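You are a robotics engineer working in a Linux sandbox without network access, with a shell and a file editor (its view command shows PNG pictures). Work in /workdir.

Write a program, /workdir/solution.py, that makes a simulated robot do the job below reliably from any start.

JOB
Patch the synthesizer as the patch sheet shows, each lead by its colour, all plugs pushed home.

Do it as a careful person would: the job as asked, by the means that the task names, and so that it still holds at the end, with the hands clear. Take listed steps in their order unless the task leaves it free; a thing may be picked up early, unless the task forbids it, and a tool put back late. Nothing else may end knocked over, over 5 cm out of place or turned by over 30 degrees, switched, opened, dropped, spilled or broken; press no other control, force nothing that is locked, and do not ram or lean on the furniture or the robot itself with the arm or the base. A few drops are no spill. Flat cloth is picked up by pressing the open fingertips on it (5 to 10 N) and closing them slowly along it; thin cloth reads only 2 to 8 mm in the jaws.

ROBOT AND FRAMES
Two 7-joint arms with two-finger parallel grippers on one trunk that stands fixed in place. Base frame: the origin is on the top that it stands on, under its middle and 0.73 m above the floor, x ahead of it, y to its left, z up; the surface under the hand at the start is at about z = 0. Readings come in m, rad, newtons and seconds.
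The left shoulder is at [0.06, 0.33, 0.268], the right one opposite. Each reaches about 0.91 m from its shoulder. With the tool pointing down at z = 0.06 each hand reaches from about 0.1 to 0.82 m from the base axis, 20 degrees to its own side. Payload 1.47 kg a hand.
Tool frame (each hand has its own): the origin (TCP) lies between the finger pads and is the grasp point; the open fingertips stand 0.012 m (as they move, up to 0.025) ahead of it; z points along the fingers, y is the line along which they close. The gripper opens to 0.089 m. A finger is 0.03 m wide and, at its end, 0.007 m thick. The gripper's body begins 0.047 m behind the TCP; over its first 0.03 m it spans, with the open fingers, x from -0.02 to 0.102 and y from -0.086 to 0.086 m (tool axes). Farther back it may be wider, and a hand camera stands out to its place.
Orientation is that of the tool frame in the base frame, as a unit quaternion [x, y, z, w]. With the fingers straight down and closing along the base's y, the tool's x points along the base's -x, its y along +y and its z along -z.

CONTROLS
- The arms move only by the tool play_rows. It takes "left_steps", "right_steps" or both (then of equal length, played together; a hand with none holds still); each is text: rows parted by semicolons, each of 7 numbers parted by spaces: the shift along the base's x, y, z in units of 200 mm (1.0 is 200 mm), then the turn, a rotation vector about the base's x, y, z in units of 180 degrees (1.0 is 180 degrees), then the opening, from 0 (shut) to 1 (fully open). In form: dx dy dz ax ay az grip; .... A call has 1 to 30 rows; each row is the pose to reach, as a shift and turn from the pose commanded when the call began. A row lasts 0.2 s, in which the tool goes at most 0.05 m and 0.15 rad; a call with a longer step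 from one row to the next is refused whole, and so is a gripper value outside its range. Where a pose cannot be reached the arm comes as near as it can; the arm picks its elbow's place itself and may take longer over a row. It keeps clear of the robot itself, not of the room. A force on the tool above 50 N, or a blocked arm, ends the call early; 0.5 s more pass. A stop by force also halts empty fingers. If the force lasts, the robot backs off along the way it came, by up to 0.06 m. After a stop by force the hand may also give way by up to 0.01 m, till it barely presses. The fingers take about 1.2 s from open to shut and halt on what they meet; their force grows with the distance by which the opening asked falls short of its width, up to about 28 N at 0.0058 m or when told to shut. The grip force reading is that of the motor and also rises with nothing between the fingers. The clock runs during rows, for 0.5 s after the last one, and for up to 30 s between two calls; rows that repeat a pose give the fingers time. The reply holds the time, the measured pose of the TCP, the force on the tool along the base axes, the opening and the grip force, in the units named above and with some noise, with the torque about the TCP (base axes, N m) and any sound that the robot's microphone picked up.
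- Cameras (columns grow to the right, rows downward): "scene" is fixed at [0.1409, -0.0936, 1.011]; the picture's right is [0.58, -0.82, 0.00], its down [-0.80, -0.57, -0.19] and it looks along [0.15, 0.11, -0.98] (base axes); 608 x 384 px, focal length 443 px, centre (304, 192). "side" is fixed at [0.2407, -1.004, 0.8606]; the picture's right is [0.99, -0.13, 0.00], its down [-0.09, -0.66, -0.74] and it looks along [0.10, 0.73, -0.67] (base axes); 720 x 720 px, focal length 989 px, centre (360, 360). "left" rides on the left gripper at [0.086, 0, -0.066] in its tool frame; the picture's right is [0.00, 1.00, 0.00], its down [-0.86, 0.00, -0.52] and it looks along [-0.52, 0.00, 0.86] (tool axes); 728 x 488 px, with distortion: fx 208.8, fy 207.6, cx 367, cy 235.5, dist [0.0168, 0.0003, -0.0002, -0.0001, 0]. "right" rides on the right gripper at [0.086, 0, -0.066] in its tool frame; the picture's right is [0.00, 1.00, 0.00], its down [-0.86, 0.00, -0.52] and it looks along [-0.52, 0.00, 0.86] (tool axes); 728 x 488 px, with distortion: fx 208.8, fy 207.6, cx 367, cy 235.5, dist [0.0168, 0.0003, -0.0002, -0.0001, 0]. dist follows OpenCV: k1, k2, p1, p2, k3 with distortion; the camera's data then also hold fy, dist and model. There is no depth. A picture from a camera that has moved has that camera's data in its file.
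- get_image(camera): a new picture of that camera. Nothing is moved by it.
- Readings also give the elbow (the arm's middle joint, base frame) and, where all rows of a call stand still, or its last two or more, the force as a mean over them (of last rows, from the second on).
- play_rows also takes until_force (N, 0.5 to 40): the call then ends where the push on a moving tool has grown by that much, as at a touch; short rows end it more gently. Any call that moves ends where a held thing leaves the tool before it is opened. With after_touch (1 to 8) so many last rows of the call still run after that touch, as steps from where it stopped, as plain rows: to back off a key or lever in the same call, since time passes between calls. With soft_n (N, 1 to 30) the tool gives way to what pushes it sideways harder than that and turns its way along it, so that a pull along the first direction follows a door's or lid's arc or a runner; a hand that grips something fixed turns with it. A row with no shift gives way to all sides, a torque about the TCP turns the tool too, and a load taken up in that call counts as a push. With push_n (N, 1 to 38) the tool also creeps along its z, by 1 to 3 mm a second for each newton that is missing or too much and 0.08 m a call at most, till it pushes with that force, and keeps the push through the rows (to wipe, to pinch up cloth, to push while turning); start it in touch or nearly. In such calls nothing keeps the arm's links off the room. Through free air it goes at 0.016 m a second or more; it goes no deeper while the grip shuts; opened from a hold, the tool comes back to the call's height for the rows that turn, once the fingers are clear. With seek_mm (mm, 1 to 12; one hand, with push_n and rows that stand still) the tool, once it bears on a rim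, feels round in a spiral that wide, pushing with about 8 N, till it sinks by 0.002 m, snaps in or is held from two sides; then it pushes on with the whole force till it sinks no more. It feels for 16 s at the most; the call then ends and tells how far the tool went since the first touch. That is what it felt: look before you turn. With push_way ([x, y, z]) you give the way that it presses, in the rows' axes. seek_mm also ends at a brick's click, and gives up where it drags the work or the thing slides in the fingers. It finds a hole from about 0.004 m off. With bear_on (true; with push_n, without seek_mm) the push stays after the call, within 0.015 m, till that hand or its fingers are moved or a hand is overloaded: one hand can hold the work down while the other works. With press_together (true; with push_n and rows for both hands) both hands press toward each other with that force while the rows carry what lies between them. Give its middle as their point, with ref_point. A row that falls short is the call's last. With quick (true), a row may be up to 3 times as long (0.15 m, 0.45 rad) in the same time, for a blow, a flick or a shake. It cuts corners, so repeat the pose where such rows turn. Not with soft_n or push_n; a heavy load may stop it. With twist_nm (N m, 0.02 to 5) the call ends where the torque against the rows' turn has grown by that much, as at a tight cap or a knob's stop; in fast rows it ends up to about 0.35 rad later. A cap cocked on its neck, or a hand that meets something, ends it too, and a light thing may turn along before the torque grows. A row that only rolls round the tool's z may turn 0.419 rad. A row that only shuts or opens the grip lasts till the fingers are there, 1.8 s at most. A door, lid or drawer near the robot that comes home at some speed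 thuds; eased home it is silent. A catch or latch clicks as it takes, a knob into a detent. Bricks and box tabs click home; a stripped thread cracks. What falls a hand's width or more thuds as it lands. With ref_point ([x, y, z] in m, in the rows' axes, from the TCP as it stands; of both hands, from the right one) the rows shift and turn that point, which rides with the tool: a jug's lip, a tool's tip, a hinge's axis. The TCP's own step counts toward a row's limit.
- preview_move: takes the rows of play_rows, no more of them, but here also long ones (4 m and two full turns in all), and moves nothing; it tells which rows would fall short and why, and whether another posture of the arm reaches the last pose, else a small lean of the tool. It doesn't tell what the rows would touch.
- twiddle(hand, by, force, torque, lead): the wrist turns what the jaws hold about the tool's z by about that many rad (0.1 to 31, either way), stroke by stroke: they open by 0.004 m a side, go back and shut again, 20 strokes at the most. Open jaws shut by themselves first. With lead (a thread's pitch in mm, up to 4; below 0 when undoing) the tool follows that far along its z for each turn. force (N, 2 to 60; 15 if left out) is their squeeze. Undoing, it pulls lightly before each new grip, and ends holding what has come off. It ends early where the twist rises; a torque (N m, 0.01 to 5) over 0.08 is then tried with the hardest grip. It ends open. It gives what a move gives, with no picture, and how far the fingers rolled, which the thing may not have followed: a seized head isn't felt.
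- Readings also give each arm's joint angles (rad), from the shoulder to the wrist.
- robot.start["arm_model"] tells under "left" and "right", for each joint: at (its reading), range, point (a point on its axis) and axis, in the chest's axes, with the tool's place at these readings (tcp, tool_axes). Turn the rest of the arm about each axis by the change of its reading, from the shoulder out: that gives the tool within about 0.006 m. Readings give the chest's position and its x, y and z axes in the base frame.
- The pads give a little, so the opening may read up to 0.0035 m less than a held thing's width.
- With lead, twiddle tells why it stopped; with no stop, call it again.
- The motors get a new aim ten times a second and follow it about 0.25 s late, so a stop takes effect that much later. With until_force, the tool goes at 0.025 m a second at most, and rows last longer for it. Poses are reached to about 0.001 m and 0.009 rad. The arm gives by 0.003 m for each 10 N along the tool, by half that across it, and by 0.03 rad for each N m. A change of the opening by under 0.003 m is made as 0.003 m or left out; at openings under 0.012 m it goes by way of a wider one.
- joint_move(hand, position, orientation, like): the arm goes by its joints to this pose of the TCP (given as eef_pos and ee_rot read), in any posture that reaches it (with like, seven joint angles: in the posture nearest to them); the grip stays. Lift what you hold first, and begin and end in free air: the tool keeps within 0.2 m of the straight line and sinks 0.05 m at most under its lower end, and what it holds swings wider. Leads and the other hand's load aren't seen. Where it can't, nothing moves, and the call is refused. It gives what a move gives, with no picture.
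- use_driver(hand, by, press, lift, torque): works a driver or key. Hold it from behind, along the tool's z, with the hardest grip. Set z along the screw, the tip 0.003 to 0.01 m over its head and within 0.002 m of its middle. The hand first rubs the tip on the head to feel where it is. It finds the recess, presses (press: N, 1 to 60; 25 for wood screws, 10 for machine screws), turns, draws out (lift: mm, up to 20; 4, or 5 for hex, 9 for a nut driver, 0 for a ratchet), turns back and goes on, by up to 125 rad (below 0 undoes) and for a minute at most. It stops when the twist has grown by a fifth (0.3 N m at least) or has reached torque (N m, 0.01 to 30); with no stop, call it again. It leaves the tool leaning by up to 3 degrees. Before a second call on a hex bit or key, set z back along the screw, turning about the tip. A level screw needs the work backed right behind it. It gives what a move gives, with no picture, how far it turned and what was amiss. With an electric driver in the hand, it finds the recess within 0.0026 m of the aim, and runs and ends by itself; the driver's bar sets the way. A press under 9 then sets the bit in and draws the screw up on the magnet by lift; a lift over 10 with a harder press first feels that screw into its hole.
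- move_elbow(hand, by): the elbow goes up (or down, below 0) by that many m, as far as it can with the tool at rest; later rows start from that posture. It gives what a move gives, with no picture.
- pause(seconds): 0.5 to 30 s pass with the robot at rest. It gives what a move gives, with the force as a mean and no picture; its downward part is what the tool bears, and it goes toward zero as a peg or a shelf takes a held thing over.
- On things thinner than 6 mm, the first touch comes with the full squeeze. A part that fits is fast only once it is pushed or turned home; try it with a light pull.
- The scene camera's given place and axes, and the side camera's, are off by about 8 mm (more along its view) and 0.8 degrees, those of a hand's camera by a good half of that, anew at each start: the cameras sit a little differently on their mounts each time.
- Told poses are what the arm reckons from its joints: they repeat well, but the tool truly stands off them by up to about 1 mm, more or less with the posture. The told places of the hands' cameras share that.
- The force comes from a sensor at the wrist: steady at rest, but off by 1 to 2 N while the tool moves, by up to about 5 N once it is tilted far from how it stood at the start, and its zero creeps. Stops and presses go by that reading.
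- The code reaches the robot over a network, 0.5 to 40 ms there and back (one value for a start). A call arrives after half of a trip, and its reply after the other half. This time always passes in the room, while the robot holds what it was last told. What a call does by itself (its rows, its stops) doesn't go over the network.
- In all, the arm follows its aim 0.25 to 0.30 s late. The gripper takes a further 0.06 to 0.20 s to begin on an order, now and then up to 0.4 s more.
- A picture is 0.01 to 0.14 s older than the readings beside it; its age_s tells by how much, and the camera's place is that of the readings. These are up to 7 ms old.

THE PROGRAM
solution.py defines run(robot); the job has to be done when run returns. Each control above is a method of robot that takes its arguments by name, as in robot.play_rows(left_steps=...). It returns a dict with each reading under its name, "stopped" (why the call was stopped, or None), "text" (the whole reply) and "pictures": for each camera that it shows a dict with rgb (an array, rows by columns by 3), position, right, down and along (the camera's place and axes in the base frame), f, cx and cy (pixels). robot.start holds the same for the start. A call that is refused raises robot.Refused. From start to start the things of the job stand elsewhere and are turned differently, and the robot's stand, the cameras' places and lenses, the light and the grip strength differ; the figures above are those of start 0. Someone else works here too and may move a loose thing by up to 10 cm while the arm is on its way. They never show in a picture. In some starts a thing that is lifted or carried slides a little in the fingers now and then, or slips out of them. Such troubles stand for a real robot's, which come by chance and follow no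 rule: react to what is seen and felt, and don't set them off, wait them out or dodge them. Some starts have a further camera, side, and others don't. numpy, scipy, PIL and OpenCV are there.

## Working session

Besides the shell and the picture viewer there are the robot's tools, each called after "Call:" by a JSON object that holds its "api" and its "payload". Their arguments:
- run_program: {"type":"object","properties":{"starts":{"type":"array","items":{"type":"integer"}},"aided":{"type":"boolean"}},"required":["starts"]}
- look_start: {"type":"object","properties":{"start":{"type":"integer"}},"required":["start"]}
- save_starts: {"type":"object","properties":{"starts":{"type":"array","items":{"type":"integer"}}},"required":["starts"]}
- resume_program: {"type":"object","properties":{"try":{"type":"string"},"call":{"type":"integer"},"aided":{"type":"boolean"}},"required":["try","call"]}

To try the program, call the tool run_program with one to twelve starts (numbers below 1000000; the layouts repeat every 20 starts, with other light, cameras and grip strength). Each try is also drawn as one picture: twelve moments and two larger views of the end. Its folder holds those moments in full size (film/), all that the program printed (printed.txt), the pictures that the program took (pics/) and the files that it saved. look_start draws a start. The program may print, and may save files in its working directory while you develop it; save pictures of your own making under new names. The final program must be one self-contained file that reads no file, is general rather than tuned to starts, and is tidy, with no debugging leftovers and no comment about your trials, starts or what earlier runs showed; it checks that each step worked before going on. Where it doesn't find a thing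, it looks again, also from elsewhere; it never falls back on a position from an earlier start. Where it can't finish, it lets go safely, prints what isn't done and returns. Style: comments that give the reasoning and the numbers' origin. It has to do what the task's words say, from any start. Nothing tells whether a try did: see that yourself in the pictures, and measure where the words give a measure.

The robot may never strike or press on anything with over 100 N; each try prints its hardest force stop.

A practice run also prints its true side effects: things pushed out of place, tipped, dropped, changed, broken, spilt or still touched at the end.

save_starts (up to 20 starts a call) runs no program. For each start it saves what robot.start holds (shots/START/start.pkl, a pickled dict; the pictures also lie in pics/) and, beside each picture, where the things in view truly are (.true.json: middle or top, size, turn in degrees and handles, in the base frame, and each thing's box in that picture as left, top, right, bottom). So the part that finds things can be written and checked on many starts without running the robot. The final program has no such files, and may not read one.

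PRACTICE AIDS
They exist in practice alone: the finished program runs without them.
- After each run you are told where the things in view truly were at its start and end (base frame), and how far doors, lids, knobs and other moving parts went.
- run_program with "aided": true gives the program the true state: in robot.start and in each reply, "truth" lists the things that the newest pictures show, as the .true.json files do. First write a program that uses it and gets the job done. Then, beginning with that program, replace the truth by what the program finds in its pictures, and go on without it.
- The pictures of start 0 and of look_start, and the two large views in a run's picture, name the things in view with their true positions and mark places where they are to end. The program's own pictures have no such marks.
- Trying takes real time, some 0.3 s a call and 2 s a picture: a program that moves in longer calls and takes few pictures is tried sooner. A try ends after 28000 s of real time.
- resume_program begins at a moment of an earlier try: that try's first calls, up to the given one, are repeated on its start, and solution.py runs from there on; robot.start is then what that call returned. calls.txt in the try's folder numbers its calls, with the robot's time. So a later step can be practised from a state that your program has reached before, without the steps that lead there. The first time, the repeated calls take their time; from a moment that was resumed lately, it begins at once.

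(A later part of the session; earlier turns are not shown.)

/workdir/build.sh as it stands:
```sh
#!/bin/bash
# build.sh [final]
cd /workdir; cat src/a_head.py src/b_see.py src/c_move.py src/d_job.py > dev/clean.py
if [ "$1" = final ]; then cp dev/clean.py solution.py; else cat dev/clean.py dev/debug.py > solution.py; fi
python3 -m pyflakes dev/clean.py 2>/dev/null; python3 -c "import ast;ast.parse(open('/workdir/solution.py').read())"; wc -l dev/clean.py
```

```bash
cd /workdir && sed -n 1,450p src/d_job.py
```

```text
# -------------------------------------------------------------------------------- planning

# How to take a plug: the tool's pose and opening, the arm's posture, the plug in the tool, how
# far the pads reach down past its axis, and whether they take it by one of its thin ends.
Grip = namedtuple("Grip", "hand tool joints opening plug held depth thin cost")

# Where the tail of a held plug's mate is, and how far from it the held one's may go.
Leash = namedtuple("Leash", "at length")

# Kinds of grip: the lean over the cord, the station along the plug, and the hand's turn.
# Leaning far, the fingers' corner takes the rear of the barrel and the plug can go straight in.
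LEANING = [(lean, -0.010, 0) for lean in (40, 45, 50, 55, 60)]
STEEP = list(itertools.product((-25, -12, 0, 12, 25), [-0.004], (0, 180)))
BY_BARREL = LEANING + STEEP
# A plug that is hemmed in is first drawn out by its pin, or else by the sleeve on its cord.
BY_PIN = [(lean, 0.036, flip) for lean, _, flip in STEEP]
BY_SLEEVE = [(lean, -0.036, flip) for lean, _, flip in STEEP]

HOVER = 0.015  # the plug's tip over the panel when a carry ends


def in_tool(tool, plug):
    """A plug as the closing fingers set it: in the plane midway between them."""
    return Plug(to_frame(tool, plug.centre) * (1, 0, 1), unit(plug.axis @ tool.axes * (1, 0, 1)))


def in_world(tool, held):
    return Plug(to_world(tool, held.centre), tool.axes @ held.axis)


def compose(frame, pose):
    return Pose(to_world(frame, pose.at), frame.axes @ pose.axes)


def backed(tool, by):
    return Pose(tool.at - by * tool.axes[:, 2], tool.axes)


def frame_of(plug):
    """A frame on a plug with x along it and y level."""
    level = np.cross(Z, plug.axis)
    y = unit(level) if np.linalg.norm(level) > 0.05 else Y
    x = unit(plug.axis - y * (plug.axis @ y))
    return Pose(plug.centre, np.column_stack([x, y, np.cross(x, y)]))


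def find_grips(hand, plug, kinds):
    """The grips of these kinds that have room and that the arm can take."""
    scene, frame, thin = hand.scene, frame_of(plug), kinds in (BY_PIN, BY_SLEEVE)
    lying = plug.centre[2] - scene.ground(plug.centre[None])[0] < 0.011
    rolls = (0, -4, 4) if lying else (0, -10, 10, -25, 25, -45, 45)
    if abs(plug.axis[2]) > 0.7:
        rolls = range(-180, 180, 20)
    tools, costs, grips = [], [], []
    for (lean, station, flip), roll, skew in itertools.product(kinds, rolls, (0, -8, 8)):
        # A skewed hand swivels the plug into line as it closes.
        axes = frame.axes @ turn(Z, skew) @ turn(X, roll) @ turn(Y, 180 - lean) @ turn(Z, 180)
        # The plug's axis crosses the pads at this point, 12 mm above their lowest corner.
        x, slope = -0.0105 * np.clip(lean / 35, -1, 1), np.radians(abs(lean))
        cross = np.array([x, 0, 0.025 - (0.012 - (0.0155 - abs(x)) * np.sin(slope)) / np.cos(slope)])
        tools.append(Pose(plug.centre + station * plug.axis - axes @ cross, axes @ turn(Z, flip)))
        costs.append(0.04 * abs(skew) + 0.01 * abs(roll)
                     + 0.02 * abs(lean - (54 if kinds is LEANING else 0)))
    tools = stack(tools)
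    for narrowness, opening in enumerate((0.023, 0.014) if thin else (0.030, 0.023, 0.020)):
        tips = carry_points(tools, gripper_points(opening)[:16])
        lift = np.maximum((scene.ground(tips, 0.004) + 0.001 - tips[..., 2]).max(axis=1), 0)
        depths = 0.012 - lift * frame.axes[2, 2]
        poses = Pose(tools.at + lift[:, None] * Z, tools.axes)
        fit = np.flatnonzero((depths > (0.0015 if thin else 0.0042)) & (lift < 0.012))
        room = scene.hand_room(Pose(poses.at[fit], poses.axes[fit]), opening, plug)
        fit, room = fit[room > 0.003], room[room > 0.003]
        if not len(fit):
            continue
        joints, awkward = hand.best_postures(Pose(poses.at[fit], poses.axes[fit]), hand.other.parked[None])
        blind = behind_case(scene.synth, plug.centre + 0.008 * Z,
                            poses.at[fit] + poses.axes[fit] @ CAMERA.at)
        totals = (np.array(costs)[fit] + awkward + blind + 3 * shortfall(room, 0.009)
                  + 4 * shortfall(depths[fit], 0.007) + 0.5 * narrowness ** 2)
        for tips in scene.failed_grips:
            off = np.linalg.norm(poses.at[fit] + 0.025 * poses.axes[fit, :, 2] - tips, axis=1)
            totals += 2 * (off < 0.015) + 1.5 * (off < 0.06)
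        for i, posture, total in zip(fit, joints, totals):
            if np.isfinite(total):
                tool = Pose(poses.at[i], poses.axes[i])
                grips.append(Grip(hand, tool, posture, opening, plug, in_tool(tool, plug),
                                  depths[i], thin, total))
    return grips


def plan_approach(hand, tool, joints):
    """The postures that go over the cords and straight down toward a pose, or None.

    They end 3 cm above it at least, and with the hand still higher than a seated plug.
    """
    near = raised(tool, max(OVER_PLUGS - to_world(tool, hand.outline)[:, 2].min(), 0.03))
    first = blend(tool, near)
    ascent, cost = hand.route(first + blend(near, raised(near, hand.headroom(near))), joints)
    way = hand.way_to(ascent[-1], 30) if np.isfinite(cost) else None
    return None if way is None else np.concatenate([way, ascent[len(first) - 1:-1][::-1]])


def upright(held, place, yaw):
    """The tool pose that stands a held plug upright with its tip at a place."""
    tilt = np.degrees(np.arctan2(held.axis[0], held.axis[2]))
    axes = turn(Z, yaw) @ DOWN @ turn(Y, -tilt)
    return Pose(place - axes @ (held.centre + TIP * held.axis), axes)


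def pushing_pose(place, yaw):
    """The tool pose with the fingertips on the shoulder of a plug that is home at a place."""
    return Pose(place + (COLLAR - SHOULDER + 0.025) * Z, turn(Z, yaw) @ DOWN)


def low_way(scene, start, goal, held, but=None):
    """Poses that take a held plug from one tool pose to another, and the cost of their detour.

    The way is kept as low as there is room for, if need be by a bow toward the robot, as a high
    way would hoist the lead's other plug.
    """
    lifts, ways = np.arange(0, 0.24, 0.015), []
    straight = blend(start, goal, held.centre)
    heights = np.array([to_world(pose, held.centre)[2] for pose in straight])
    stems = np.concatenate([scene.plug_obstacles(but), scene.cord_stems()])
    for bow in (0, 0.03, 0.06):
        poses = [Pose(pose.at - bow * np.sin(np.pi * (i + 1) / len(straight)) * X, pose.axes)
                 for i, pose in enumerate(straight)]
        tools = stack([raised(pose, lift) for pose in poses for lift in lifts])
        plug = carry_points(tools, plug_points(held))
        apart = np.linalg.norm(plug[:, ::3, None] - stems, axis=-1).min(axis=(1, 2), initial=np.inf)
        bent = gripper_distances(tools, 0.015, scene.cord_stems()).min(axis=1, initial=np.inf)
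        room = np.min([scene.hand_room(tools, 0.015, but), scene.room(plug).min(axis=1) - 0.005,
                       apart - 0.01, bent + 0.005], axis=0).reshape(len(poses), -1)
        # Near its end the way needs no more room than the end itself has.
        needed = np.minimum(0.018, room[-1, 0] - 0.002 + 0.004 * np.arange(len(poses))[::-1])
        tight = room < needed[:, None]
        least = np.where(tight.any(axis=1), len(lifts) - tight[:, ::-1].argmax(axis=1), 0) * 0.015
        wanted = heights + np.maximum(least, np.append(least[1:], 0))
        # Go up once and down once.
        wanted = np.minimum(np.maximum.accumulate(wanted), np.maximum.accumulate(wanted[::-1])[::-1])
        marks = [start, raised(start, max(wanted[0] - heights[0], 0.025)),
                 *(raised(pose, max(lift, 0.025 - 0.008 * i))
                   if i < 4 else raised(pose, lift)
                   for i, (pose, lift) in enumerate(zip(poses, wanted - heights))), goal]
        ways.append((through(marks), 20 * (wanted.max() - heights[-1]) + 8 * bow))
    return min(ways, key=lambda way: way[1])


def high_way(scene, start, goal, held, leash):
    """The like, but straight up, over the loops as far as the lead's length allows, and down."""
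    tail, marks = held.centre + TAIL * held.axis, []
    outline = np.concatenate([gripper_points(0.015), plug_points(held)])
    for pose in (start, *blend(start, goal, tail)):
        away, lowest = to_world(pose, tail) - leash.at, to_world(pose, outline)[:, 2].min()
        spare = np.sqrt(max(leash.length ** 2 - away[0] ** 2 - away[1] ** 2, 0)) - away[2]
        marks.append(raised(pose, np.clip(spare, OVER_CORDS - lowest, scene.ceiling - lowest)))
    return through([start, *marks, goal]), 0


def plan_carry(hand, start, joints, held, jack, leash=None, but=None):
    """The best way from a tool pose to the hover over a jack: its cost, its poses and the hand's
    yaw at its end. It is the high way if a leash is given, and else the low one."""
    scene, place, yaws = hand.scene, hand.scene.jack(jack), np.arange(-180, 180, 10)
    tools = stack([upright(held, place + (COLLAR - TIP) * Z, yaw) for yaw in yaws])
    room = scene.hand_room(tools, 0.027, but)
    bent = shortfall(gripper_distances(tools, 0.027, scene.cord_stems()), 0.02).sum(axis=1)
    over_panel = scene.ground(carry_points(tools, CAMERA.at[None]))[:, 0] > BOARD_Z
    postures, costs = hand.best_postures(tools, hand.other.parked[None])
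    costs += (3 * shortfall(room, 0.01) + 0.1 * bent + 0.5 * over_panel
              + 0.3 * np.nan_to_num(np.abs(postures[:, 6] - joints[6])))
    costs[room < 0.003] = np.inf
    plans = [(np.inf, None, None)]
    for i in np.argsort(costs)[:14]:
        if costs[i] < plans[-1][0] and len(plans) < 3:
            goal = upright(held, place + HOVER * Z, yaws[i])
            poses, cost = (high_way(scene, start, goal, held, leash) if leash else
                           low_way(scene, start, goal, held, but))
            leaving = [] if leash else blend(goal, raised(goal, hand.headroom(goal)))
            cost += costs[i] + hand.route(poses + leaving, joints)[1]
            if cost < plans[-1][0]:
                plans.append((cost, poses, yaws[i]))
    return plans[-1]


def along_plug(held):
    """In the holder's frame, its pose with the fingers along the barrel, 13 mm short of the collar."""
    axes = np.column_stack([np.cross(Y, held.axis), Y, held.axis])
    return Pose(held.centre + (0.0055 - 0.025) * held.axis, axes)


def vice_poses(held):
    """In the holder's frame, the other hand's poses on the pin, 8 mm clear of the collar.

    It closes at right angles to the holder, so its pads set the plug in just that plane in which
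    it can slide between the holder's.
    """
    return [Pose(held.centre + 0.042 * held.axis - 0.014 * z,
                 np.column_stack([held.axis, np.cross(z, held.axis), z])) for z in (Y, -Y)]


def plan_meetings(holder, leash):
    """The holder's pose, the other hand's posture some way short of a vice pose, and which that is.

    The plug and the other hand form a V over the cords. The best meeting comes first.
    """
    scene, held, along = holder.scene, holder.held, along_plug(holder.held)
    tools, vices, choices, costs = [], [], [], []
    for choice, vice in enumerate(vice_poses(held)):
        down, across = unit(held.axis + vice.axes[:, 2]), unit(held.axis - vice.axes[:, 2])
        own = np.column_stack([across, np.cross(down, across), down])
        points = np.concatenate([holder.outline, to_world(vice, gripper_points(0.04))]) - held.centre
        for bearing, tilt, lean in itertools.product(range(50, 131, 20), (-15, 0, 15), range(-40, 41, 20)):
            axes = turn(Z, holder.side * bearing) @ turn(Y, tilt) @ turn(X, lean) @ DOWN @ own.T
            if axes[2, 2] > -0.25:
                continue
            for x, y in itertools.product((0.29, 0.36), (-0.08, 0, 0.08)):
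                place = np.array([x, scene.synth.at[1] + y, 0])
                tail = place + TAIL * axes @ held.axis - leash.at
                spare = np.sqrt(max(leash.length ** 2 - tail[0] ** 2 - tail[1] ** 2, 0)) - tail[2]
                drop = -(points @ axes[2]).min()
                place[2] = np.clip(spare, OVER_CORDS + drop, scene.ceiling + drop)
                sunk = scene.ceiling + drop - place[2]
                tools.append(Pose(place - axes @ held.centre, axes))
                vices.append(backed(compose(tools[-1], vice), max(0.08, 0.02 + 1.7 * sunk)))
                choices.append(choice)
                costs.append(4 * np.linalg.norm(place - leash.at) + 40 * sunk)
    before, awkward = holder.best_postures(stack(tools))
    costs = costs + awkward + 0.3 * np.nan_to_num(np.abs(before - holder.joints).max(axis=1))
    fit = np.argsort(costs)[:min(200, np.isfinite(costs).sum())]
    if not len(fit):
        return []
    after, later = holder.best_postures(stack([compose(tools[i], along) for i in fit]))
    helping, also = holder.other.best_postures(stack([vices[i] for i in fit]), before[fit])
    totals = costs[fit] + later + also + np.nan_to_num(np.abs(after - before[fit]).max(axis=1)) ** 2 / 4
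    return [(tools[fit[k]], helping[k], choices[fit[k]])
            for k in np.argsort(totals)[:30] if np.isfinite(totals[k])]


# --------------------------------------------------------------------------------- the job

class Job:
    def __init__(self, robot):
        self.robot, self.reading, self.scene = robot, robot.start, Scene()
        self.left, self.right = self.hands = Hand(self, "left"), Hand(self, "right")
        self.left.other, self.right.other = self.right, self.left
        self.patch = {}
        self.leash = LEASH      # shortened whenever the lead in hand tugs
        self.proud = []         # the jacks whose plugs were seen not to be home
        self.felt_home = set()  # those of them that a second push has found or brought home
        self.doubtful = False   # whether a plug that was put in may have come out again
        self.last_seen = {}     # colour: where to look first for its loose plugs

    def call(self, control, **arguments):
        try:
            self.reading = getattr(self.robot, control)(**arguments)
        except self.robot.Refused as refusal:
            raise Refusal(f"the robot refused a move: {refusal}") from None
        if heard(self.reading, "pop"):  # the sound of a plug being pulled from its seat
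            self.doubtful = True
            self.felt_home.clear()

    def hand_for(self, point):
        return self.left if point[1] > 0 else self.right

    def free_jacks(self):
        return [jack for jack in JACKS if jack not in self.scene.seated]

    def pose_hand(self, hand, at, axes):
        joints, cost = hand.best_postures(stack([Pose(np.asarray(at), axes)]))
        if not np.isfinite(cost[0]):
            raise Trouble(f"the {hand.name} hand cannot get there")
        hand.travel(joints[0])

    # ---- finding things

    def find_synth(self):
        """Find the panel, from where the hands are or else from other places."""
        views = [hand.look() for hand in self.hands]
        for hand in self.hands:
            hand.grip(0.03)
        spots = iter(itertools.product((0.36, 0.28, 0.46), (0.12, -0.12, 0.25, -0.25)))
        while True:
            score, synth = max((find_panel(view, list(JACKS)) for view in views), key=lambda e: e[0])
            if score > 0.66:
                break
            spot = next(spots, None)
            if spot is None:
                raise Trouble("the synthesizer is nowhere to be seen")
            hand = self.hand_for(spot)
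            self.pose_hand(hand, (*spot, 0.27), turn(Z, 20 * hand.side) @ DOWN)
            views = [hand.look()]
        self.scene.synth = synth
        self.place_wall()

    def place_wall(self):
        self.scene.doorpost = self.scene.synth.at + DOORPOST
        for hand in self.hands:
            hand.choose_parking()

    def calibrate(self):
        """Fit both cameras' mounts, from views of the panel with the hand turned and tilted."""
        sightings = []
        middle = to_world(self.scene.synth, (-0.035, 0, PANEL_Z))
        for hand in self.hands:
            hand.other.park()
            for yaw, pitch, roll in ((0, 0, 0), (60, -10, 0), (20, -30, 0), (-20, 10, -20)):
                axes = turn(Z, hand.side * yaw) @ turn(Y, pitch) @ turn(X, hand.side * roll) @ DOWN
                eye = middle - 0.23 * axes @ CAMERA.axes @ unit(np.array([0, -0.35, 1]))
                try:
                    self.pose_hand(hand, eye - axes @ CAMERA.at, axes)
                except Trouble:
                    continue
                view = hand.look()
                self.follow_synth(view, 0.012)
                sightings.append((view, find_rings(view, self.scene.synth, JACKS, 0.014)))
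        self.scene.synth, miss = fit_panel(sightings, self.scene.synth,
                                           [hand.camera for hand in self.hands])
        for hand in self.hands:
            views = [view for view, rings in sightings if view.camera is hand.camera and len(rings) > 7]
            if len(views) < 2 or miss > 0.5:
                raise Trouble("the cameras could not be calibrated")
            balance_white(views[0], self.scene.synth)
        self.place_wall()

    def follow_synth(self, view, reach=0.006):
        """Check the synthesizer's place in a view, and follow it if it has been moved.

        Gives True if it is found, False if it is missed, and None if the view cannot tell.
        """
        scene, synth, free = self.scene, self.scene.synth, self.free_jacks()
        slants = {jack: angle_between(view.at - scene.jack(jack), Z) for jack in free}
        jacks = [jack for jack in free if view.shows(scene.jack(jack)) and slants[jack] < 60]
        rings = find_rings(view, synth, jacks, reach)
        if len(rings) > max(len(jacks) / 3, 1):
            # From a low angle, a small error in height would pass for a shift.
            rings = {jack: pixel for jack, pixel in rings.items() if slants[jack] < 50}
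        elif len(jacks) < 3:
            return None
        else:
            # The jacks repeat every 5 cm, so only a view of nearly all tells a new place.
            synth = find_panel(view, free)[1]
            seen, rings = len(rings), find_rings(view, synth, free, 0.008)
            if len(rings) < max(len(free) - 2, seen + 2, 3):
                return None if seen else False
        if len(rings) > 2:
            synth, spots = fit_panel([(view, rings)], synth)[0], [JACKS[jack] for jack in rings]
            # The arm's told pose is itself off by a millimetre.
            if np.linalg.norm(to_world(synth, spots) - to_world(scene.synth, spots), axis=1).mean() > 0.002:
                scene.synth = synth
        return True

    def refind_synth(self):
        """Look down on the panel from several places, until its jacks are made out."""
        for bearing, height in ((180, 80), (-120, 65), (120, 65), (180, 55), (-60, 70), (60, 70)):
            way = turn(Z, bearing) @ turn(Y, -height) @ X
            hand = self.left if 0 < bearing < 180 else self.right
            hand.other.park()
            view = hand.look_at(self.scene.synth.at + PANEL_Z * Z, 0.36,
                                lambda ways: angle_between(ways, way) / 10)
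            if self.follow_synth(view):
                return
        raise Trouble("the synthesizer's jacks cannot be made out")

    def find_patch(self):
        """Read the sheet, from in front of it and, if that fails, from other places."""
        for x, y, z, pitch in ((0.13, 0, 0.38, -28), (0.08, 0.1, 0.38, -33), (0.08, -0.1, 0.38, -33),
                               (0.15, 0, 0.42, -20), (0.02, 0, 0.36, -38)):
            at = to_world(self.scene.synth, (x, y, z))
            hand = self.left if y > 0 else self.right
            try:
                hand.other.park()
                self.pose_hand(hand, at, self.scene.synth.axes @ turn(Y, pitch) @ DOWN)
                self.scene.sheet, self.patch = read_sheet(hand.look(), self.scene.synth)
                return
            except Trouble as trouble:
                print(f"Reading the sheet: {trouble}.")
        raise Trouble("the patch sheet could not be read")

    def may_be_loose(self, points):
        """Where a loose plug can be: not in the case, the sheet or a jack."""
        scene = self.scene
        # The sheet's coloured marks would pass for plugs, were places close before it allowed.
        free = (scene.room(points) > 0.003) & (points[:, 2] < 0.15)
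        free &= (scene.room(points + 0.02 * X) > 0) | (points[:, 0] < scene.synth.at[0] + 0.1) | (points[:, 2] < 0.025)
        for jack in scene.seated:
            free &= segment_distance(points, scene.jack(jack), scene.jack(jack) + 0.04 * Z) > 0.013
        return free

    def look_round(self, hand, target, count=2):
        """Views of a place from well apart, from the open side of it."""
        outward = unit((target - self.scene.synth.at) * (1, 1, 0) + 4 * 0.1 * Z)
        views = []
        for _ in range(count):
            def dislike(ways):
                return angle_between(ways, outward) / 40 + sum(
                    4 * shortfall(angle_between(ways, view.at - target), 40) for view in views)
            views.append(hand.look_at(target, 0.27, dislike))
        return views

    def survey(self):
        """Note where each lead's plugs lie."""
        for hand in self.hands:
            views = self.look_round(hand, to_world(self.scene.synth, (-0.09, hand.side * 0.26, 0.016)))
            for colour in self.patch:
                plugs = find_plugs(views, colour, self.scene.synth, self.may_be_loose)
                if len(plugs) > len(self.scene.loose.get(colour, ())):
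                    self.scene.loose[colour] = plugs[:2]
                    self.last_seen[colour] = plugs[0].centre
            hand.park()

    def find_loose(self, colour):
        """Look for a lead's loose plugs where they last were, then all round the synthesizer."""
        scene = self.scene
        spots = [to_world(scene.synth, spot) for spot in
                 ((-0.05, 0.25, 0.016), (-0.05, -0.25, 0.016), (-0.16, 0, 0.016), (0, 0, 0.075),
                  (0.14, 0.15, 0.016), (0.14, -0.15, 0.016))]
        if colour in self.last_seen:
            first = self.last_seen[colour]
            spots = [first] + sorted(spots, key=lambda spot: np.linalg.norm(spot - first))
        for spot in spots:
            hand = self.hand_for(spot)
            try:
                hand.other.park()
                views = self.look_round(hand, spot, 3)
            except Trouble as trouble:
                print(f"Looking for the {colour} lead: {trouble}.")
                continue
            for other in self.patch:
                missing = 2 - list(scene.seated.values()).count(other)
                near = [plug for plug in scene.loose.get(other, ())
                        if np.linalg.norm(plug.centre - spot) < 0.2]
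                if missing and (near or other == colour):
                    plugs = find_plugs(views, other, scene.synth, self.may_be_loose)[:missing]
                    scene.loose[other] = [self.settled(plug) for plug in plugs]
                    if plugs:
                        self.last_seen[other] = plugs[0].centre
            if scene.loose.get(colour):
                return scene.loose[colour]
        raise Trouble(f"no loose {colour} plug is to be seen")

    def settled(self, plug):
        """A plug that is seen lying flat, within the error of seeing, is taken to do so."""
        height = self.scene.ground(plug.centre[None])[0] + BARREL_RADIUS
        if abs(plug.centre[2] - height) < 0.002 and abs(plug.axis[2]) < 0.07:
            return Plug(np.append(plug.centre[:2], height), unit(plug.axis * (1, 1, 0)))
        return plug

    # ---- handling a plug

    def grips_on(self, plugs, kinds):
```

```bash
cd /workdir && sed -n 450,900p src/d_job.py; cat dev/debug.py
```

```text
    def grips_on(self, plugs, kinds):
        """Both hands' grips on these plugs, best first; a hand rather keeps to its own side."""
        grips = [grip._replace(cost=grip.cost + 1.5 * (hand is not self.hand_for(plug.centre)))
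                 for hand in self.hands for plug in plugs for grip in find_grips(hand, plug, kinds)]
        return sorted(grips, key=lambda grip: grip.cost)

    def choose_grip(self, plugs):
        """The best grip on one of these plugs, and the way to it."""
        grips = []
        for kinds, extra, enough in ((BY_BARREL, 0, 5), (BY_PIN, 4, 6), (BY_SLEEVE, 5, np.inf)):
            grips += [grip._replace(cost=grip.cost + extra) for grip in self.grips_on(plugs, kinds)]
            grips.sort(key=lambda grip: grip.cost)
            tried = []
            while grips and grips[0].cost < enough and len(tried) < 60:
                grip = grips.pop(0)
                # Where one grip has no way to it, those with much the same posture have none.
                if not any(np.abs(grip.joints - joints).max() < 0.15 for joints in tried):
                    path = plan_approach(*grip[:3])
                    if path is not None:
                        return grip, path
                    tried.append(grip.joints)
        raise Trouble("a plug lies where no grip has room")

    def choose_direct(self, plugs, jacks):
        """The best grip, way to it and jack for taking a plug straight to a jack, or None."""
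        scene, kinds, options = self.scene, {}, []
        for grip in self.grips_on(plugs, LEANING):
            # Of the many like grips, try a few that differ in the wrist's turn or in their lean.
            found = kinds.setdefault((grip.hand, id(grip.plug)), set())
            kind = (grip.joints[6] > 0, round(grip.held.axis[0], 1))
            path = None if kind in found or len(found) == 3 else plan_approach(*grip[:3])
            if path is None:
                continue
            found.add(kind)
            outlying = np.linalg.norm(grip.plug.centre - scene.synth.at)
            for jack in jacks:
                # The lead's other plug should be left in the open, not dragged to the case.
                drag = max(np.linalg.norm(other.centre - scene.jack(jack)) * (other is not grip.plug)
                           for other in plugs)
                options.append((grip.cost + 30 * max(drag - 0.3, 0) + 60 * outlying, grip, path, jack))
        least, best = np.inf, None
        for cost, grip, path, jack in sorted(options, key=lambda option: option[0]):
            if cost + 2 < least:  # hardly any carry costs less than 2
                cost += plan_carry(*grip[:3], grip.held, jack, but=grip.plug)[0]
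                if cost < least:
                    least, best = cost, (grip, path, jack)
        return best

    def take(self, grip, path, colour):
        """Come down over a plug, make sure of it from close by, and close on it."""
        hand, scene, plug, tool = grip.hand, self.scene, grip.plug, grip.tool
        if abs(hand.width - grip.opening) > 0.002:
            hand.grip(grip.opening)
        scene.failed_grips.append(to_world(tool, 0.025 * Z))  # struck off once it has served
        hand.follow(path, 0.005)
        if not hand.creep(blend(hand.pose, raised(tool, 0.03)), touch=4, step=0.004):
            raise Trouble("something is in the hand's way")
        seen, matches = fit_plug([hand.look()], colour, scene.synth, plug)
        if matches[0, 0] > 0.35 and (matches[0, 1] < 0.42 or angle_between(seen.axis, plug.axis) > 15
                                     or np.linalg.norm(seen.centre - plug.centre) > 0.007):
            scene.failed_grips.pop()
            raise Trouble(f"the {colour} plug is not where it was")
        # Feel for the ground, which the fingertips are to clear by a millimetre.
        if hand.slide(raised(tool, 0.02), step=0.002, touch=3) or hand.feel_down(0.0235):
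            hand.slide(raised(hand.pose, 0.0008))
        if hand.pose.at[2] - tool.at[2] > max(grip.depth - 0.0015, 0.0015):
            raise Trouble("something lies under the fingers")
        free = hand.read("wrist_force")
        hand.close_on(plug, grip.thin)
        push = (hand.read("wrist_force") - free) * (1, 1, 0)
        if np.linalg.norm(push) > 2.5:  # the fingers have wedged the plug against something
            hand.slide(Pose(hand.pose.at + 0.004 * unit(push), hand.pose.axes), step=0.001, touch=4)
        scene.loose[colour] = [other for other in scene.loose[colour] if other is not grip.plug]

    def draw_out(self, hand, colour):
        """Lay the held plug down near by, where it has room all round."""
        scene, start, leash = self.scene, hand.pose, self.leash_of(colour)
        plug = in_world(start, hand.held)
        if scene.ground(plug.centre[None])[0] > BOARD_Z:
            self.let_go(hand, colour)
            return
        shifts = np.array([length * turn(Z, bearing) @ X for length in (0.05, 0.08, 0.11)
                           for bearing in range(0, 360, 15)])
        points = (plug_points(plug) + shifts[:, None]) * (1, 1, 0)
        apart = np.linalg.norm(points[:, :, None] - scene.plug_obstacles() * (1, 1, 0), axis=-1)
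        room = box_distance(to_frame(scene.synth, points), CASE).min(axis=1)
        stretch = np.linalg.norm(plug.centre + shifts - leash.at, axis=1) - (leash.length - 0.03)
        costs = (3 * shortfall(room, 0.06) + 3 * shortfall(apart.min(axis=(1, 2), initial=1), 0.04)
                 + 5 * np.linalg.norm(shifts, axis=1) + 30 * np.maximum(stretch, 0)
                 + (np.ptp(scene.ground(points), axis=1) > 0))
        for shift in shifts[np.argsort(costs)]:
            end = Pose(start.at + shift + 0.022 * Z, start.axes)
            poses = through([start, raised(start, 0.022), end])
            ascent = blend(end, raised(end, hand.headroom(end)))
            if (scene.hand_room(stack(poses), hand.opening).min() > 0.002
                    and np.isfinite(hand.route(poses + ascent, hand.joints)[1])):
                self.last_seen[colour] = plug.centre + shift
                self.carry(hand, poses)
                break
        hand.feel_down(0.035)
        hand.grip(0.02)
        hand.rise()

    def leash_of(self, colour):
        """The leash on a held plug, from its mate in a jack or lying loose."""
        scene = self.scene
        ends = [scene.jack(jack) + (COLLAR - TAIL) * Z for jack, own in scene.seated.items() if own == colour]
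        ends += [plug.centre for plug in scene.loose[colour]]
        return Leash(ends[0] if ends else self.last_seen[colour], self.leash)

    def carry(self, hand, poses, back=3):
        """Take the held plug through the poses, and tell whether it got there without a tug."""
        if hand.creep(poses, back=back):
            return True
        print("A cord has tugged at the hand.")
        self.leash -= 0.035
        if self.leash < LEASH - 0.15:
            raise Trouble("the cord is caught")
        return False

    def carry_to_any(self, hand, colour, goals):
        """Take the held plug the high way to the first goal that can be reached; gives its index."""
        for i, goal in enumerate(goals):
            poses = high_way(self.scene, hand.pose, goal, hand.held, self.leash_of(colour))[0]
            if np.isfinite(hand.route(poses, hand.joints)[1]):
                return i if self.carry(hand, poses) else None
        raise Trouble(f"the {hand.name} arm finds no way for the plug")

    def regrip(self, hand, colour):
        """While the other hand holds the pin like a vice, swing the fingers in line with the plug."""
        vice = hand.other
        vice.grip(0.04)
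        for skip in range(0, 24, 4):
            meetings = plan_meetings(hand, self.leash_of(colour))[skip:]
            i = self.carry_to_any(hand, colour, [meeting[0] for meeting in meetings])
            if i is None:
                continue
            _, waiting, choice = meetings[i]
            on_pin = compose(hand.pose, vice_poses(hand.held)[choice])
            closing, cost = vice.route(blend(vice.arm.tool_at(waiting), on_pin), waiting)
            swing = blend(hand.pose, compose(hand.pose, along_plug(hand.held)), hand.held.centre)
            if np.isfinite(cost) and np.isfinite(hand.route(swing, hand.joints, closing[-1:])[1]):
                path = vice.way_to(waiting, 60)
                if path is not None:
                    break
        else:
            raise Trouble("the hands find no place to meet")
        vice.follow(path)
        self.probe()
        vice.glide(backed(on_pin, 0.03))
        if vice.slide(on_pin, step=0.005, touch=6):
            raise Trouble("something is in the other hand's way")
        vice.close_on(in_world(hand.pose, hand.held), thin=True)
        plug = in_world(vice.pose, vice.held)
        along, pivot = compose(hand.pose, along_plug(in_tool(hand.pose, plug))), hand.held.centre
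        hand.grip(0.026)
        hand.glide(along, pivot)
        hand.slide(along)
        hand.close_on(plug)
        vice.grip(0.03)
        vice.glide(backed(vice.pose, 0.07))
        vice.park()

    def bring(self, hand, colour, jack, low):
        """Carry the held plug to the hover over a jack; gives the hand's yaw there."""
        scene = self.scene
        for _ in range(6):
            leash, synth = None if low else self.leash_of(colour), scene.synth
            _, poses, yaw = plan_carry(hand, hand.pose, hand.joints, hand.held, jack, leash)
            if poses is None and not low:
                break
            # A loop that has caught on the low way comes off if all of that way is retraced.
            if poses is not None and self.carry(hand, poses, len(poses) if low else 3):
                if self.follow_synth(hand.look()) is False:
                    raise Trouble("the synthesizer is not where it was")
                if np.linalg.norm(scene.jack(jack) - to_world(synth, JACKS[jack])) < 0.008:
                    return yaw
            low = False
        raise Trouble("the arm cannot carry the plug to its jack")

    def find_hole(self, hand, jack, yaw):
        """Feel for a jack with the plug's tip, and tell whether it went in.

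        The plug may have tilted between the pads, which the hand's camera cannot see, so the tip
        is tried mostly along that line. It only taps, as rubbing would tilt the plug further.
        """
        place, axes = self.scene.jack(jack), turn(Z, yaw)
        taps = itertools.product(np.linspace(-0.012, 0.012, 11), (0, 0.002, -0.002), [0.004])
        for tap in sorted(taps, key=lambda tap: np.hypot(tap[0], 2.5 * tap[1]))[:21]:
            hand.slide(upright(hand.held, place + axes @ tap, yaw), step=0.004, touch=4)
            # With 8 N, the jack's chamfer draws in a tip that is up to 1.5 mm off.
            hand.feel_down(0.0135, step=0.0006, touch=8)
            self.probe()
            depth = place[2] + TIP - in_world(hand.pose, hand.held).centre[2]
            if depth > 0.0055:  # beside a jack's ring, the tip sinks by 3 mm
                if abs(tap[0]) > 0.003:
                    # With its tip held, the plug turns upright as the hand goes back over it.
                    hand.slide(Pose(hand.pose.at - tap[0] * axes[:, 0], hand.pose.axes),
                               step=0.001, touch=5)
                return True
            hand.slide(raised(hand.pose, 0.004 + max(depth, 0)))
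        return False

    def insert(self, hand, colour, jack, low):
        """Put the held plug into a jack. If the tip misses it, the plug is set anew in the grip."""
        yaw = self.bring(hand, colour, jack, low)
        if not self.find_hole(hand, jack, yaw):
            print(f"The {colour} plug did not find its jack.")
            self.regrip(hand, colour)
            yaw = self.bring(hand, colour, jack, low=False)
            if not self.find_hole(hand, jack, yaw):
                raise Trouble(f"the {colour} plug does not find its jack")
        # A light push takes the pin 19 mm down to the jack's spring, and a firm one past it.
        for force in (9, 22):
            snapped = hand.press(force, 5, seek_mm=2.5)
            self.probe()
            hand.check(touch=True)
            if snapped:
                break
            off = in_world(hand.pose, hand.held).centre - self.scene.jack(jack)
            # The plug may sit up to 8 mm lower in the fingers than it is reckoned to.
            if off[2] > TIP - 0.009 or np.linalg.norm(off[:2]) > 0.005:
                hand.hop(raised(hand.pose, 0.005), hand.joints)
                raise Trouble(f"the {colour} plug does not go in")
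        self.scene.seated[jack] = colour
        hand.grip(0.026)
        if not snapped:
            self.push_home(hand, jack, yaw)
        self.leave(hand, colour)

    def probe(self, look=False):
        pass

    def push_home(self, hand, jack, yaw):
        """Push a standing plug by its shoulder, with the fingers half closed on either side.
        Tells whether it was heard to snap or felt to be home."""
        home = pushing_pose(self.scene.jack(jack), yaw)
        for force in (30, 38):
            hand.glide(raised(home, 0.022), 0.025 * Z)
            hand.slide(raised(home, 0.022))
            hand.grip(0.0105)
            snapped = hand.press(force, 20, soft_n=3)
            proud = hand.pose.at[2] - home.at[2]
            hand.grip(0.026)
            if snapped or abs(proud) < 0.003:
                return True
        self.doubtful = True
        return False

    def leave(self, hand, colour):
        """Take the fingers off a seated plug and up, without pulling at a cord.

        A cord that runs round a finger catches on the pad's upper edge, so the hand first steps
        away from the side on which the cord passes.
        """
        hand.hop(raised(hand.pose, 0.008), hand.joints)
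        hand.grip(0.036)
        view, start = hand.look(), hand.pose
        fingers = [(0.0155, side * (0.023 + 0.2 * max(-0.01 - z, 0)), z)
                   for side in (-1, 1) for z in np.arange(-0.06, 0.012, 0.001)]
        in_front = view.lookup(view.mask(colour), to_world(start, fingers)).max() > 0.5
        away = unit(start.axes[:, 0] * (1, 1, 0)) * (-1 if in_front else 1)
        hand.slide(Pose(start.at + 0.035 * away + 0.012 * Z, start.axes), touch=3)
        hand.rise()

    def lay_down(self, hand, colour):
        """Put the held plug on the board beside the case, as near level as the grip allows."""
        scene, held = self.scene, hand.held
        tilt = np.degrees(np.arctan2(held.axis[0], held.axis[2]))
        lean = np.clip(np.copysign(90, tilt) - tilt, -50, 50)
        other_end = self.leash_of(colour).at
        tools, costs = [], []
        for x, y, yaw in itertools.product((-0.1, -0.04), (-0.28, -0.23, 0.23, 0.28), range(0, 360, 30)):
            spot, axes = to_world(scene.synth, (x, y, BOARD_Z)), turn(Z, yaw) @ DOWN @ turn(Y, lean)
            low = ((hand.outline - held.centre) @ axes[2]).min()
            tools.append(Pose(spot + (0.02 - low) * Z - axes @ held.centre, axes))
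            away = spot - other_end
            costs.append(40 * max(np.linalg.norm(away) - 0.28, 0) + angle_between(axes @ held.axis, away) / 60)
        costs += hand.best_postures(stack(tools))[1]
        costs += 10 * shortfall(scene.hand_room(stack(tools), 0.03), 0.025)
        goals = [tools[i] for i in np.argsort(costs)[:min(12, np.isfinite(costs).sum())]]
        while self.carry_to_any(hand, colour, goals) is None:
            goals = goals[1:]

    def let_go(self, hand, colour):
        """After trouble: set down what is in the fingers, and take the hand up."""
        if hand.held is not None and hand.width > 0.003:
            hand.span = hand.width
            try:
                self.leash = LEASH - 0.05
                self.lay_down(hand, colour)
            except Trouble as trouble:
                print(f"Laying the {colour} plug down: {trouble}.")
            hand.span = 0
            with contextlib.suppress(Trouble):  # whatever stops it, the plug is as low as it goes
                hand.feel_down(hand.pose.at[2])
        if hand.held is not None:
            self.last_seen[colour] = in_world(hand.pose, hand.held).centre * (1, 1, 0) + 0.016 * Z
        if hand.asked < 0.02:
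            hand.grip(0.028)
        hand.rise()

    def plug_in(self, colour):
        """Put one of a lead's loose plugs into one of its empty jacks."""
        jacks = [jack for jack in self.patch[colour] if jack not in self.scene.seated]
        self.leash = LEASH
        self.refind_synth()
        plugs = self.find_loose(colour)
        for plug, jack in itertools.product(plugs, jacks):
            miss = segment_distance(self.scene.jack(jack), *plug_points(plug, COLLAR, TIP)[[0, -1]])
            if miss < 0.004 and angle_between(plug.axis, -Z) < 10:
                # It stands in its jack already; the inspection will tell whether it is home.
                self.scene.seated[jack], self.doubtful = colour, True
                self.scene.loose[colour] = [other for other in plugs if other is not plug]
                return
        for hand in self.hands:
            hand.park()
        direct = self.choose_direct(plugs, jacks) if len(jacks) == 2 else None
        grip, path = direct[:2] if direct else self.choose_grip(plugs)
        self.take(grip, path, colour)
        if direct:
            self.insert(grip.hand, colour, direct[2], low=True)
        elif grip.thin:
            self.draw_out(grip.hand, colour)
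        else:
            self.regrip(grip.hand, colour)
            jack = min(jacks, key=lambda jack: np.linalg.norm(self.scene.jack(jack) - grip.plug.centre))
            self.insert(grip.hand, colour, jack, low=False)
        self.scene.failed_grips.pop()

    def inspect(self):
        """Look at the plugs that were put in. Those that are gone are struck off; those that
        stand proud are given as a list of their jacks."""
        scene, views = self.scene, []
        self.refind_synth()
        middle = to_world(scene.synth, (-0.035, 0, HOME_Z))
        for hand in self.hands:
            hand.other.park()
            for bearing in (160, 110):
                way = turn(Z, hand.side * bearing) @ turn(Y, -40) @ X
                views.append(hand.look_at(middle + 0.04 * hand.side * Y, 0.3,
                                          lambda ways: angle_between(ways, way) / 20))
        self.doubtful, self.proud = False, []
        for jack, colour in list(scene.seated.items()):
            home = Plug(scene.jack(jack) + COLLAR * Z, -Z)
            plug, matches = fit_plug(views, colour, scene.synth, home)
            off = plug.centre - home.centre
            plain = matches[matches[:, 0] > 0.35, 1]
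            if len(plain) and (np.median(plain) < 0.5 or np.linalg.norm(off[:2]) > 0.004
                               or angle_between(plug.axis, -Z) > 12):
                print(f"The {colour} plug is no longer in its jack.")
                del scene.seated[jack]
                self.last_seen[colour] = home.centre
            # A plug stands 10 mm higher before it snaps home. Its dark lower end makes it look
            # 2 mm too high, and its own cord behind it may add as much again.
            elif off[2] > 0.007 and jack not in self.felt_home:
                self.proud.append(jack)

    def finish_push(self, jack):
        """Come down over a plug that stands proud, and push it home."""
        scene, colour = self.scene, self.scene.seated[jack]
        yaws = np.arange(-180, 180, 15)
        tools = stack([pushing_pose(scene.jack(jack), yaw) for yaw in yaws])
        hand = self.hand_for(scene.jack(jack))
        hand.other.park()
        hand.park()
        joints, costs = hand.best_postures(tools)
        costs += 5 * shortfall(scene.hand_room(tools, 0.036), 0.01)
        for i in np.argsort(costs)[:min(6, np.isfinite(costs).sum())]:
            path = plan_approach(hand, Pose(tools.at[i], tools.axes[i]), joints[i])
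            if path is not None:
                hand.grip(0.036)
                hand.follow(path)
                if self.push_home(hand, jack, yaws[i]):
                    self.felt_home.add(jack)
                self.leave(hand, colour)
                return
        raise Trouble("the hand has no room over its jack")

    def missing(self, colour):
        return [jack for jack in self.patch[colour] if jack not in self.scene.seated]

    def attempt(self, step, *arguments, colour=None):
        """Do a step. After trouble, leave the hands empty and raised, and tell what it was."""
        try:
            step(*arguments)
            return None
        except Trouble as trouble:
            print(f"Trouble: {trouble}.")
            for hand in sorted(self.hands, key=lambda hand: hand.held is not None):
                try:
                    self.let_go(hand, colour)
                except Trouble as further:
                    print(f"Letting go: {further}.")
            return str(trouble)

    def persist(self, step):
        """Try a step up to three times, and tell whether it worked."""
        return any(self.attempt(step) is None for _ in range(3))

    def remoteness(self, colour):
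        """How long a low way a lead's first plug needs; the back row counts as 0.1 m farther."""
        plug = self.last_seen.get(colour, self.scene.synth.at)
        return min(np.linalg.norm(self.scene.jack(jack) - plug) + 0.1 * (jack[0] == "OUT")
                   for jack in self.patch[colour])

    def patch_lead(self, colour):
        """Work at a lead until both plugs are in, or until one trouble has come four times."""
        troubles = []
        while self.missing(colour) and len(troubles) < 10:
            trouble = self.attempt(self.plug_in, colour, colour=colour)
            troubles.append(trouble)
            if self.doubtful:
                self.persist(self.inspect)
            if trouble and troubles.count(trouble) == 4:
                return

    def patch_all(self):
        # The leads with the longest way go first, while no cords cross it.
        colours = sorted(self.patch, key=self.remoteness, reverse=True)
        for _ in range(4):
            for colour in colours:
                self.patch_lead(colour)
            for jack in self.proud:
                self.attempt(self.finish_push, jack)
            self.doubtful = not self.persist(self.inspect)
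            if not self.left_undone():
                return

    def left_undone(self):
        if not self.patch:
            return ["no lead is patched"]
        name = "{} jack {}".format
        return ([f"no {colour} plug is in the {name(row, column + 1)}"
                 for colour in self.patch for row, column in self.missing(colour)]
                + [f"the plug in the {name(row, column + 1)} is not home" for row, column in self.proud]
                + ["the plugs could not be checked"] * self.doubtful)

    def do(self):
        if all(self.persist(step) for step in (self.find_synth, self.calibrate, self.find_patch)):
            self.attempt(self.survey)  # each plug is looked for again before it is taken
            self.patch_all()
        for hand in self.hands:
            self.attempt(hand.park)


def run(robot):
    job = Job(robot)
    job.do()
    undone = job.left_undone()
    print("Not done: " + "; ".join(undone) + "." if undone else "All four leads are patched.")


# ======== development wrapper (not part of the final program) ========
import time as _time, pickle as _pickle, traceback as _tb, os as _os
np.set_printoptions(precision=4, suppress=True, linewidth=220)
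_LOG = open('log.txt', 'w'); _VIEWS = []; _T0 = _time.time(); _N = [0]; _COL = [None]
def _log(*a):
    print('[%4.0f]' % (_time.time() - _T0), *a, file=_LOG, flush=True)
_print = print
def print(*a, **k):
    if not k: _log('PRINT', *a)
    _print(*a, **k)
def _truth(job, colour=None):
    if 'truth' not in job.robot.start: return []
    r = job.robot.preview_move(left_steps='0 0 0 0 0 0 1')
    return [(t['name'][0], t['centre'], t['yaw'], t['tilt']) for t in r.get('truth', []) if 'plug' in t['name'] and (colour is None or colour in t['name'])]
def _fmt(p): return 'c%s ax%s' % (p.centre + 0.0085 * p.axis, p.axis.round(3))
_call = Job.call
def _dcall(self, control, **a):
    try: _call(self, control, **a)
    except Trouble as t:
        _log('  REFUSED', control, a, t); raise
    r = self.reading; h = a.get('hand') or ('left' if 'left_steps' in a else 'right')
    extra = [l.replace('the force on the tool changed by as much as was asked; the commanded pose now l','TOUCH|').split('|')[0][:400] for l in r['text'].split('\n') if not l.startswith(('left_', 'right_', 'chest', 'clock')) and 'joints allow' not in l]
    dq = '' if 'like' not in a else 'dq%.2f' % np.abs(np.array(a['like']) - r[h + '_joint angles']).max()
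    _N[0] += 1
    if 'heard' in r['text'] or (r['stopped'] and 'as was asked' not in r['stopped']): _log('  NOTE', 't%.0f' % r['clock'], extra)
    _log('   ', control[:5], h[0], '#%d' % _N[0], 't%.0f' % r['clock'], r[h + '_eef_pos'], 'q', np.round(r[h + '_joint angles'], 2), dq, 'F', r[h + '_wrist_force'], 'w', r[h + '_gripper_width'], a.get('until_force', ''), extra or '')
Job.call = _dcall
_look = Hand.look
def _dview(self):
    v = _look(self); v.index = len(_VIEWS); picture = v.picture
    _VIEWS.append(dict(hand=self.name, picture={**picture, 'rgb': cv2.imencode('.jpg', picture['rgb'], [cv2.IMWRITE_JPEG_QUALITY, 97, cv2.IMWRITE_JPEG_SAMPLING_FACTOR, cv2.IMWRITE_JPEG_SAMPLING_FACTOR_444])[1]}, mount=self.camera.mount.copy(), gains=self.camera.gains.copy(),
                       grippers=[(tuple(p), w) for p, w in v.grippers], synth=self.scene.synth and tuple(self.scene.synth), seated=dict(self.scene.seated)))
    _log('    view', v.index, self.name, v.at.round(3)); return v
Hand.look = _dview
def _wrap(owner, name, show=None, truth=False):
    f = getattr(owner, name) if owner else globals()[name]
    def g(*a, **k):
        t = _time.time()
        if owner: _log(name, *[x for x in a[1:] if isinstance(x, (str, bool)) or (isinstance(x, tuple) and isinstance(x[0], str))])
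        try: r = f(*a, **k)
        except Trouble as e:
            _log('  <-', name, 'TROUBLE', e, _truth(a[0]) if truth else ''); raise
        if show: _log('  <-', name, '%.1fs' % (_time.time() - t), show(a, r))
        if truth: _log('     TRUTH', _truth(a[0], next((x for x in a[1:] if isinstance(x, str)), None)))
        return r
    setattr(owner, name, g) if owner else globals().__setitem__(name, g)
def _grip(g): return g and '%s %s open %.3f cost %.2f held %s %s q %s' % (g.hand.name, _fmt(g.plug), g.opening, g.cost, g.held.centre, g.held.axis.round(2), g.joints.round(2))
_SHOW = dict(
    calibrate=(lambda a, r: (a[0].scene.synth.at, a[0].scene.synth.axes[1, 0], [(h.camera.mount, h.camera.gains) for h in a[0].hands]), False),
    find_patch=(lambda a, r: (a[0].scene.sheet.at, a[0].patch), False),
    survey=(lambda a, r: {c: [_fmt(p) for p in v] for c, v in a[0].scene.loose.items()}, False),
    find_loose=(lambda a, r: [_fmt(p) for p in r], True), take=(lambda a, r: _fmt(in_world(a[1].hand.pose, a[1].hand.held)), True),
    choose_direct=(lambda a, r: r and (_grip(r[0]), r[2]), False), choose_grip=(lambda a, r: _grip(r[0]), False), draw_out=(None, True),
    find_hole=(lambda a, r: r, False), regrip=(None, False), insert=(None, True), push_home=(None, False), plug_in=(None, False), let_go=(None, False), leave=(None, True), inspect=(None, False), lay_down=(None, False), bring=(lambda a, r: r, False))
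def _probe(self, look=False):
    if 'truth' not in self.robot.start: return
    colour = _COL[0]
    for h in self.hands:
        if h.held is not None:
            if look: h.look()
            _log('  probe', _fmt(in_world(h.pose, h.held)), _truth(self, colour)); return
    _log('  probe', _truth(self, colour))
Job.probe = _probe
for _n, (_s, _t) in _SHOW.items():
    if hasattr(Job, _n): _wrap(Job, _n, _s, _t)
_fs = Job.follow_synth
def _dfs(self, view, *a):
    b = self.scene.synth; r = _fs(self, view, *a)
    if self.scene.synth is not b: _log('  SYNTH MOVED', view.index, self.scene.synth.at - b.at, self.scene.synth.axes[1, 0] - b.axes[1, 0])
    elif not r: _log('  synth', view.index, r)
    return r
Job.follow_synth = _dfs
_wrap(None, 'fit_plug', lambda a, r: ([v.index for v in a[0]], a[1], _fmt(r[0]), r[1].round(2).tolist()))
_plug_in = Job.plug_in; _SNAP = []
def _snap(self, colour):
    sc = self.scene; _COL[0] = colour
    _SNAP.append(dict(clock=self.reading['clock'], synth=tuple(sc.synth), sheet=tuple(sc.sheet), seated=dict(sc.seated), loose={c: [tuple(p) for p in v] for c, v in sc.loose.items()}, doorpost=sc.doorpost,
                      patch=self.patch, last=dict(self.last_seen), cams=[(h.camera.mount, h.camera.gains) for h in self.hands]))
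    _pickle.dump(_SNAP, open('snaps.pkl', 'wb')); _log('SNAP', len(_SNAP) - 1, 'clock', self.reading['clock'])
    return _plug_in(self, colour)
Job.plug_in = _snap
_RESUME = None
def _resumed(robot):
    job = Job(robot); d = _pickle.loads(_RESUME); sc = job.scene
    sc.synth, sc.sheet, sc.seated, sc.doorpost, job.patch, job.last_seen = Pose(*d['synth']), Pose(*d['sheet']), d['seated'], d.get('doorpost', d['synth'][0] + DOORPOST), d['patch'], d['last']
    sc.loose = {c: [Plug(*p) for p in v] for c, v in d['loose'].items()}
    for h, (m, g) in zip(job.hands, d['cams']): h.camera.mount, h.camera.gains = m, g
    [h.choose_parking() for h in job.hands]; job.patch_all(); [h.park() for h in job.hands]; print(job.left_undone())
_run = run
def run(robot):
    try: (_resumed if robot.start['clock'] > 1 else _run)(robot)
    except Exception:
        _log(_tb.format_exc()); _print(_tb.format_exc()[-700:])
    finally:
        _pickle.dump(_VIEWS, open('views.pkl', 'wb')); _log('END')
```

```bash
cd /workdir && ./build.sh
```

```text
2072 dev/clean.py
```

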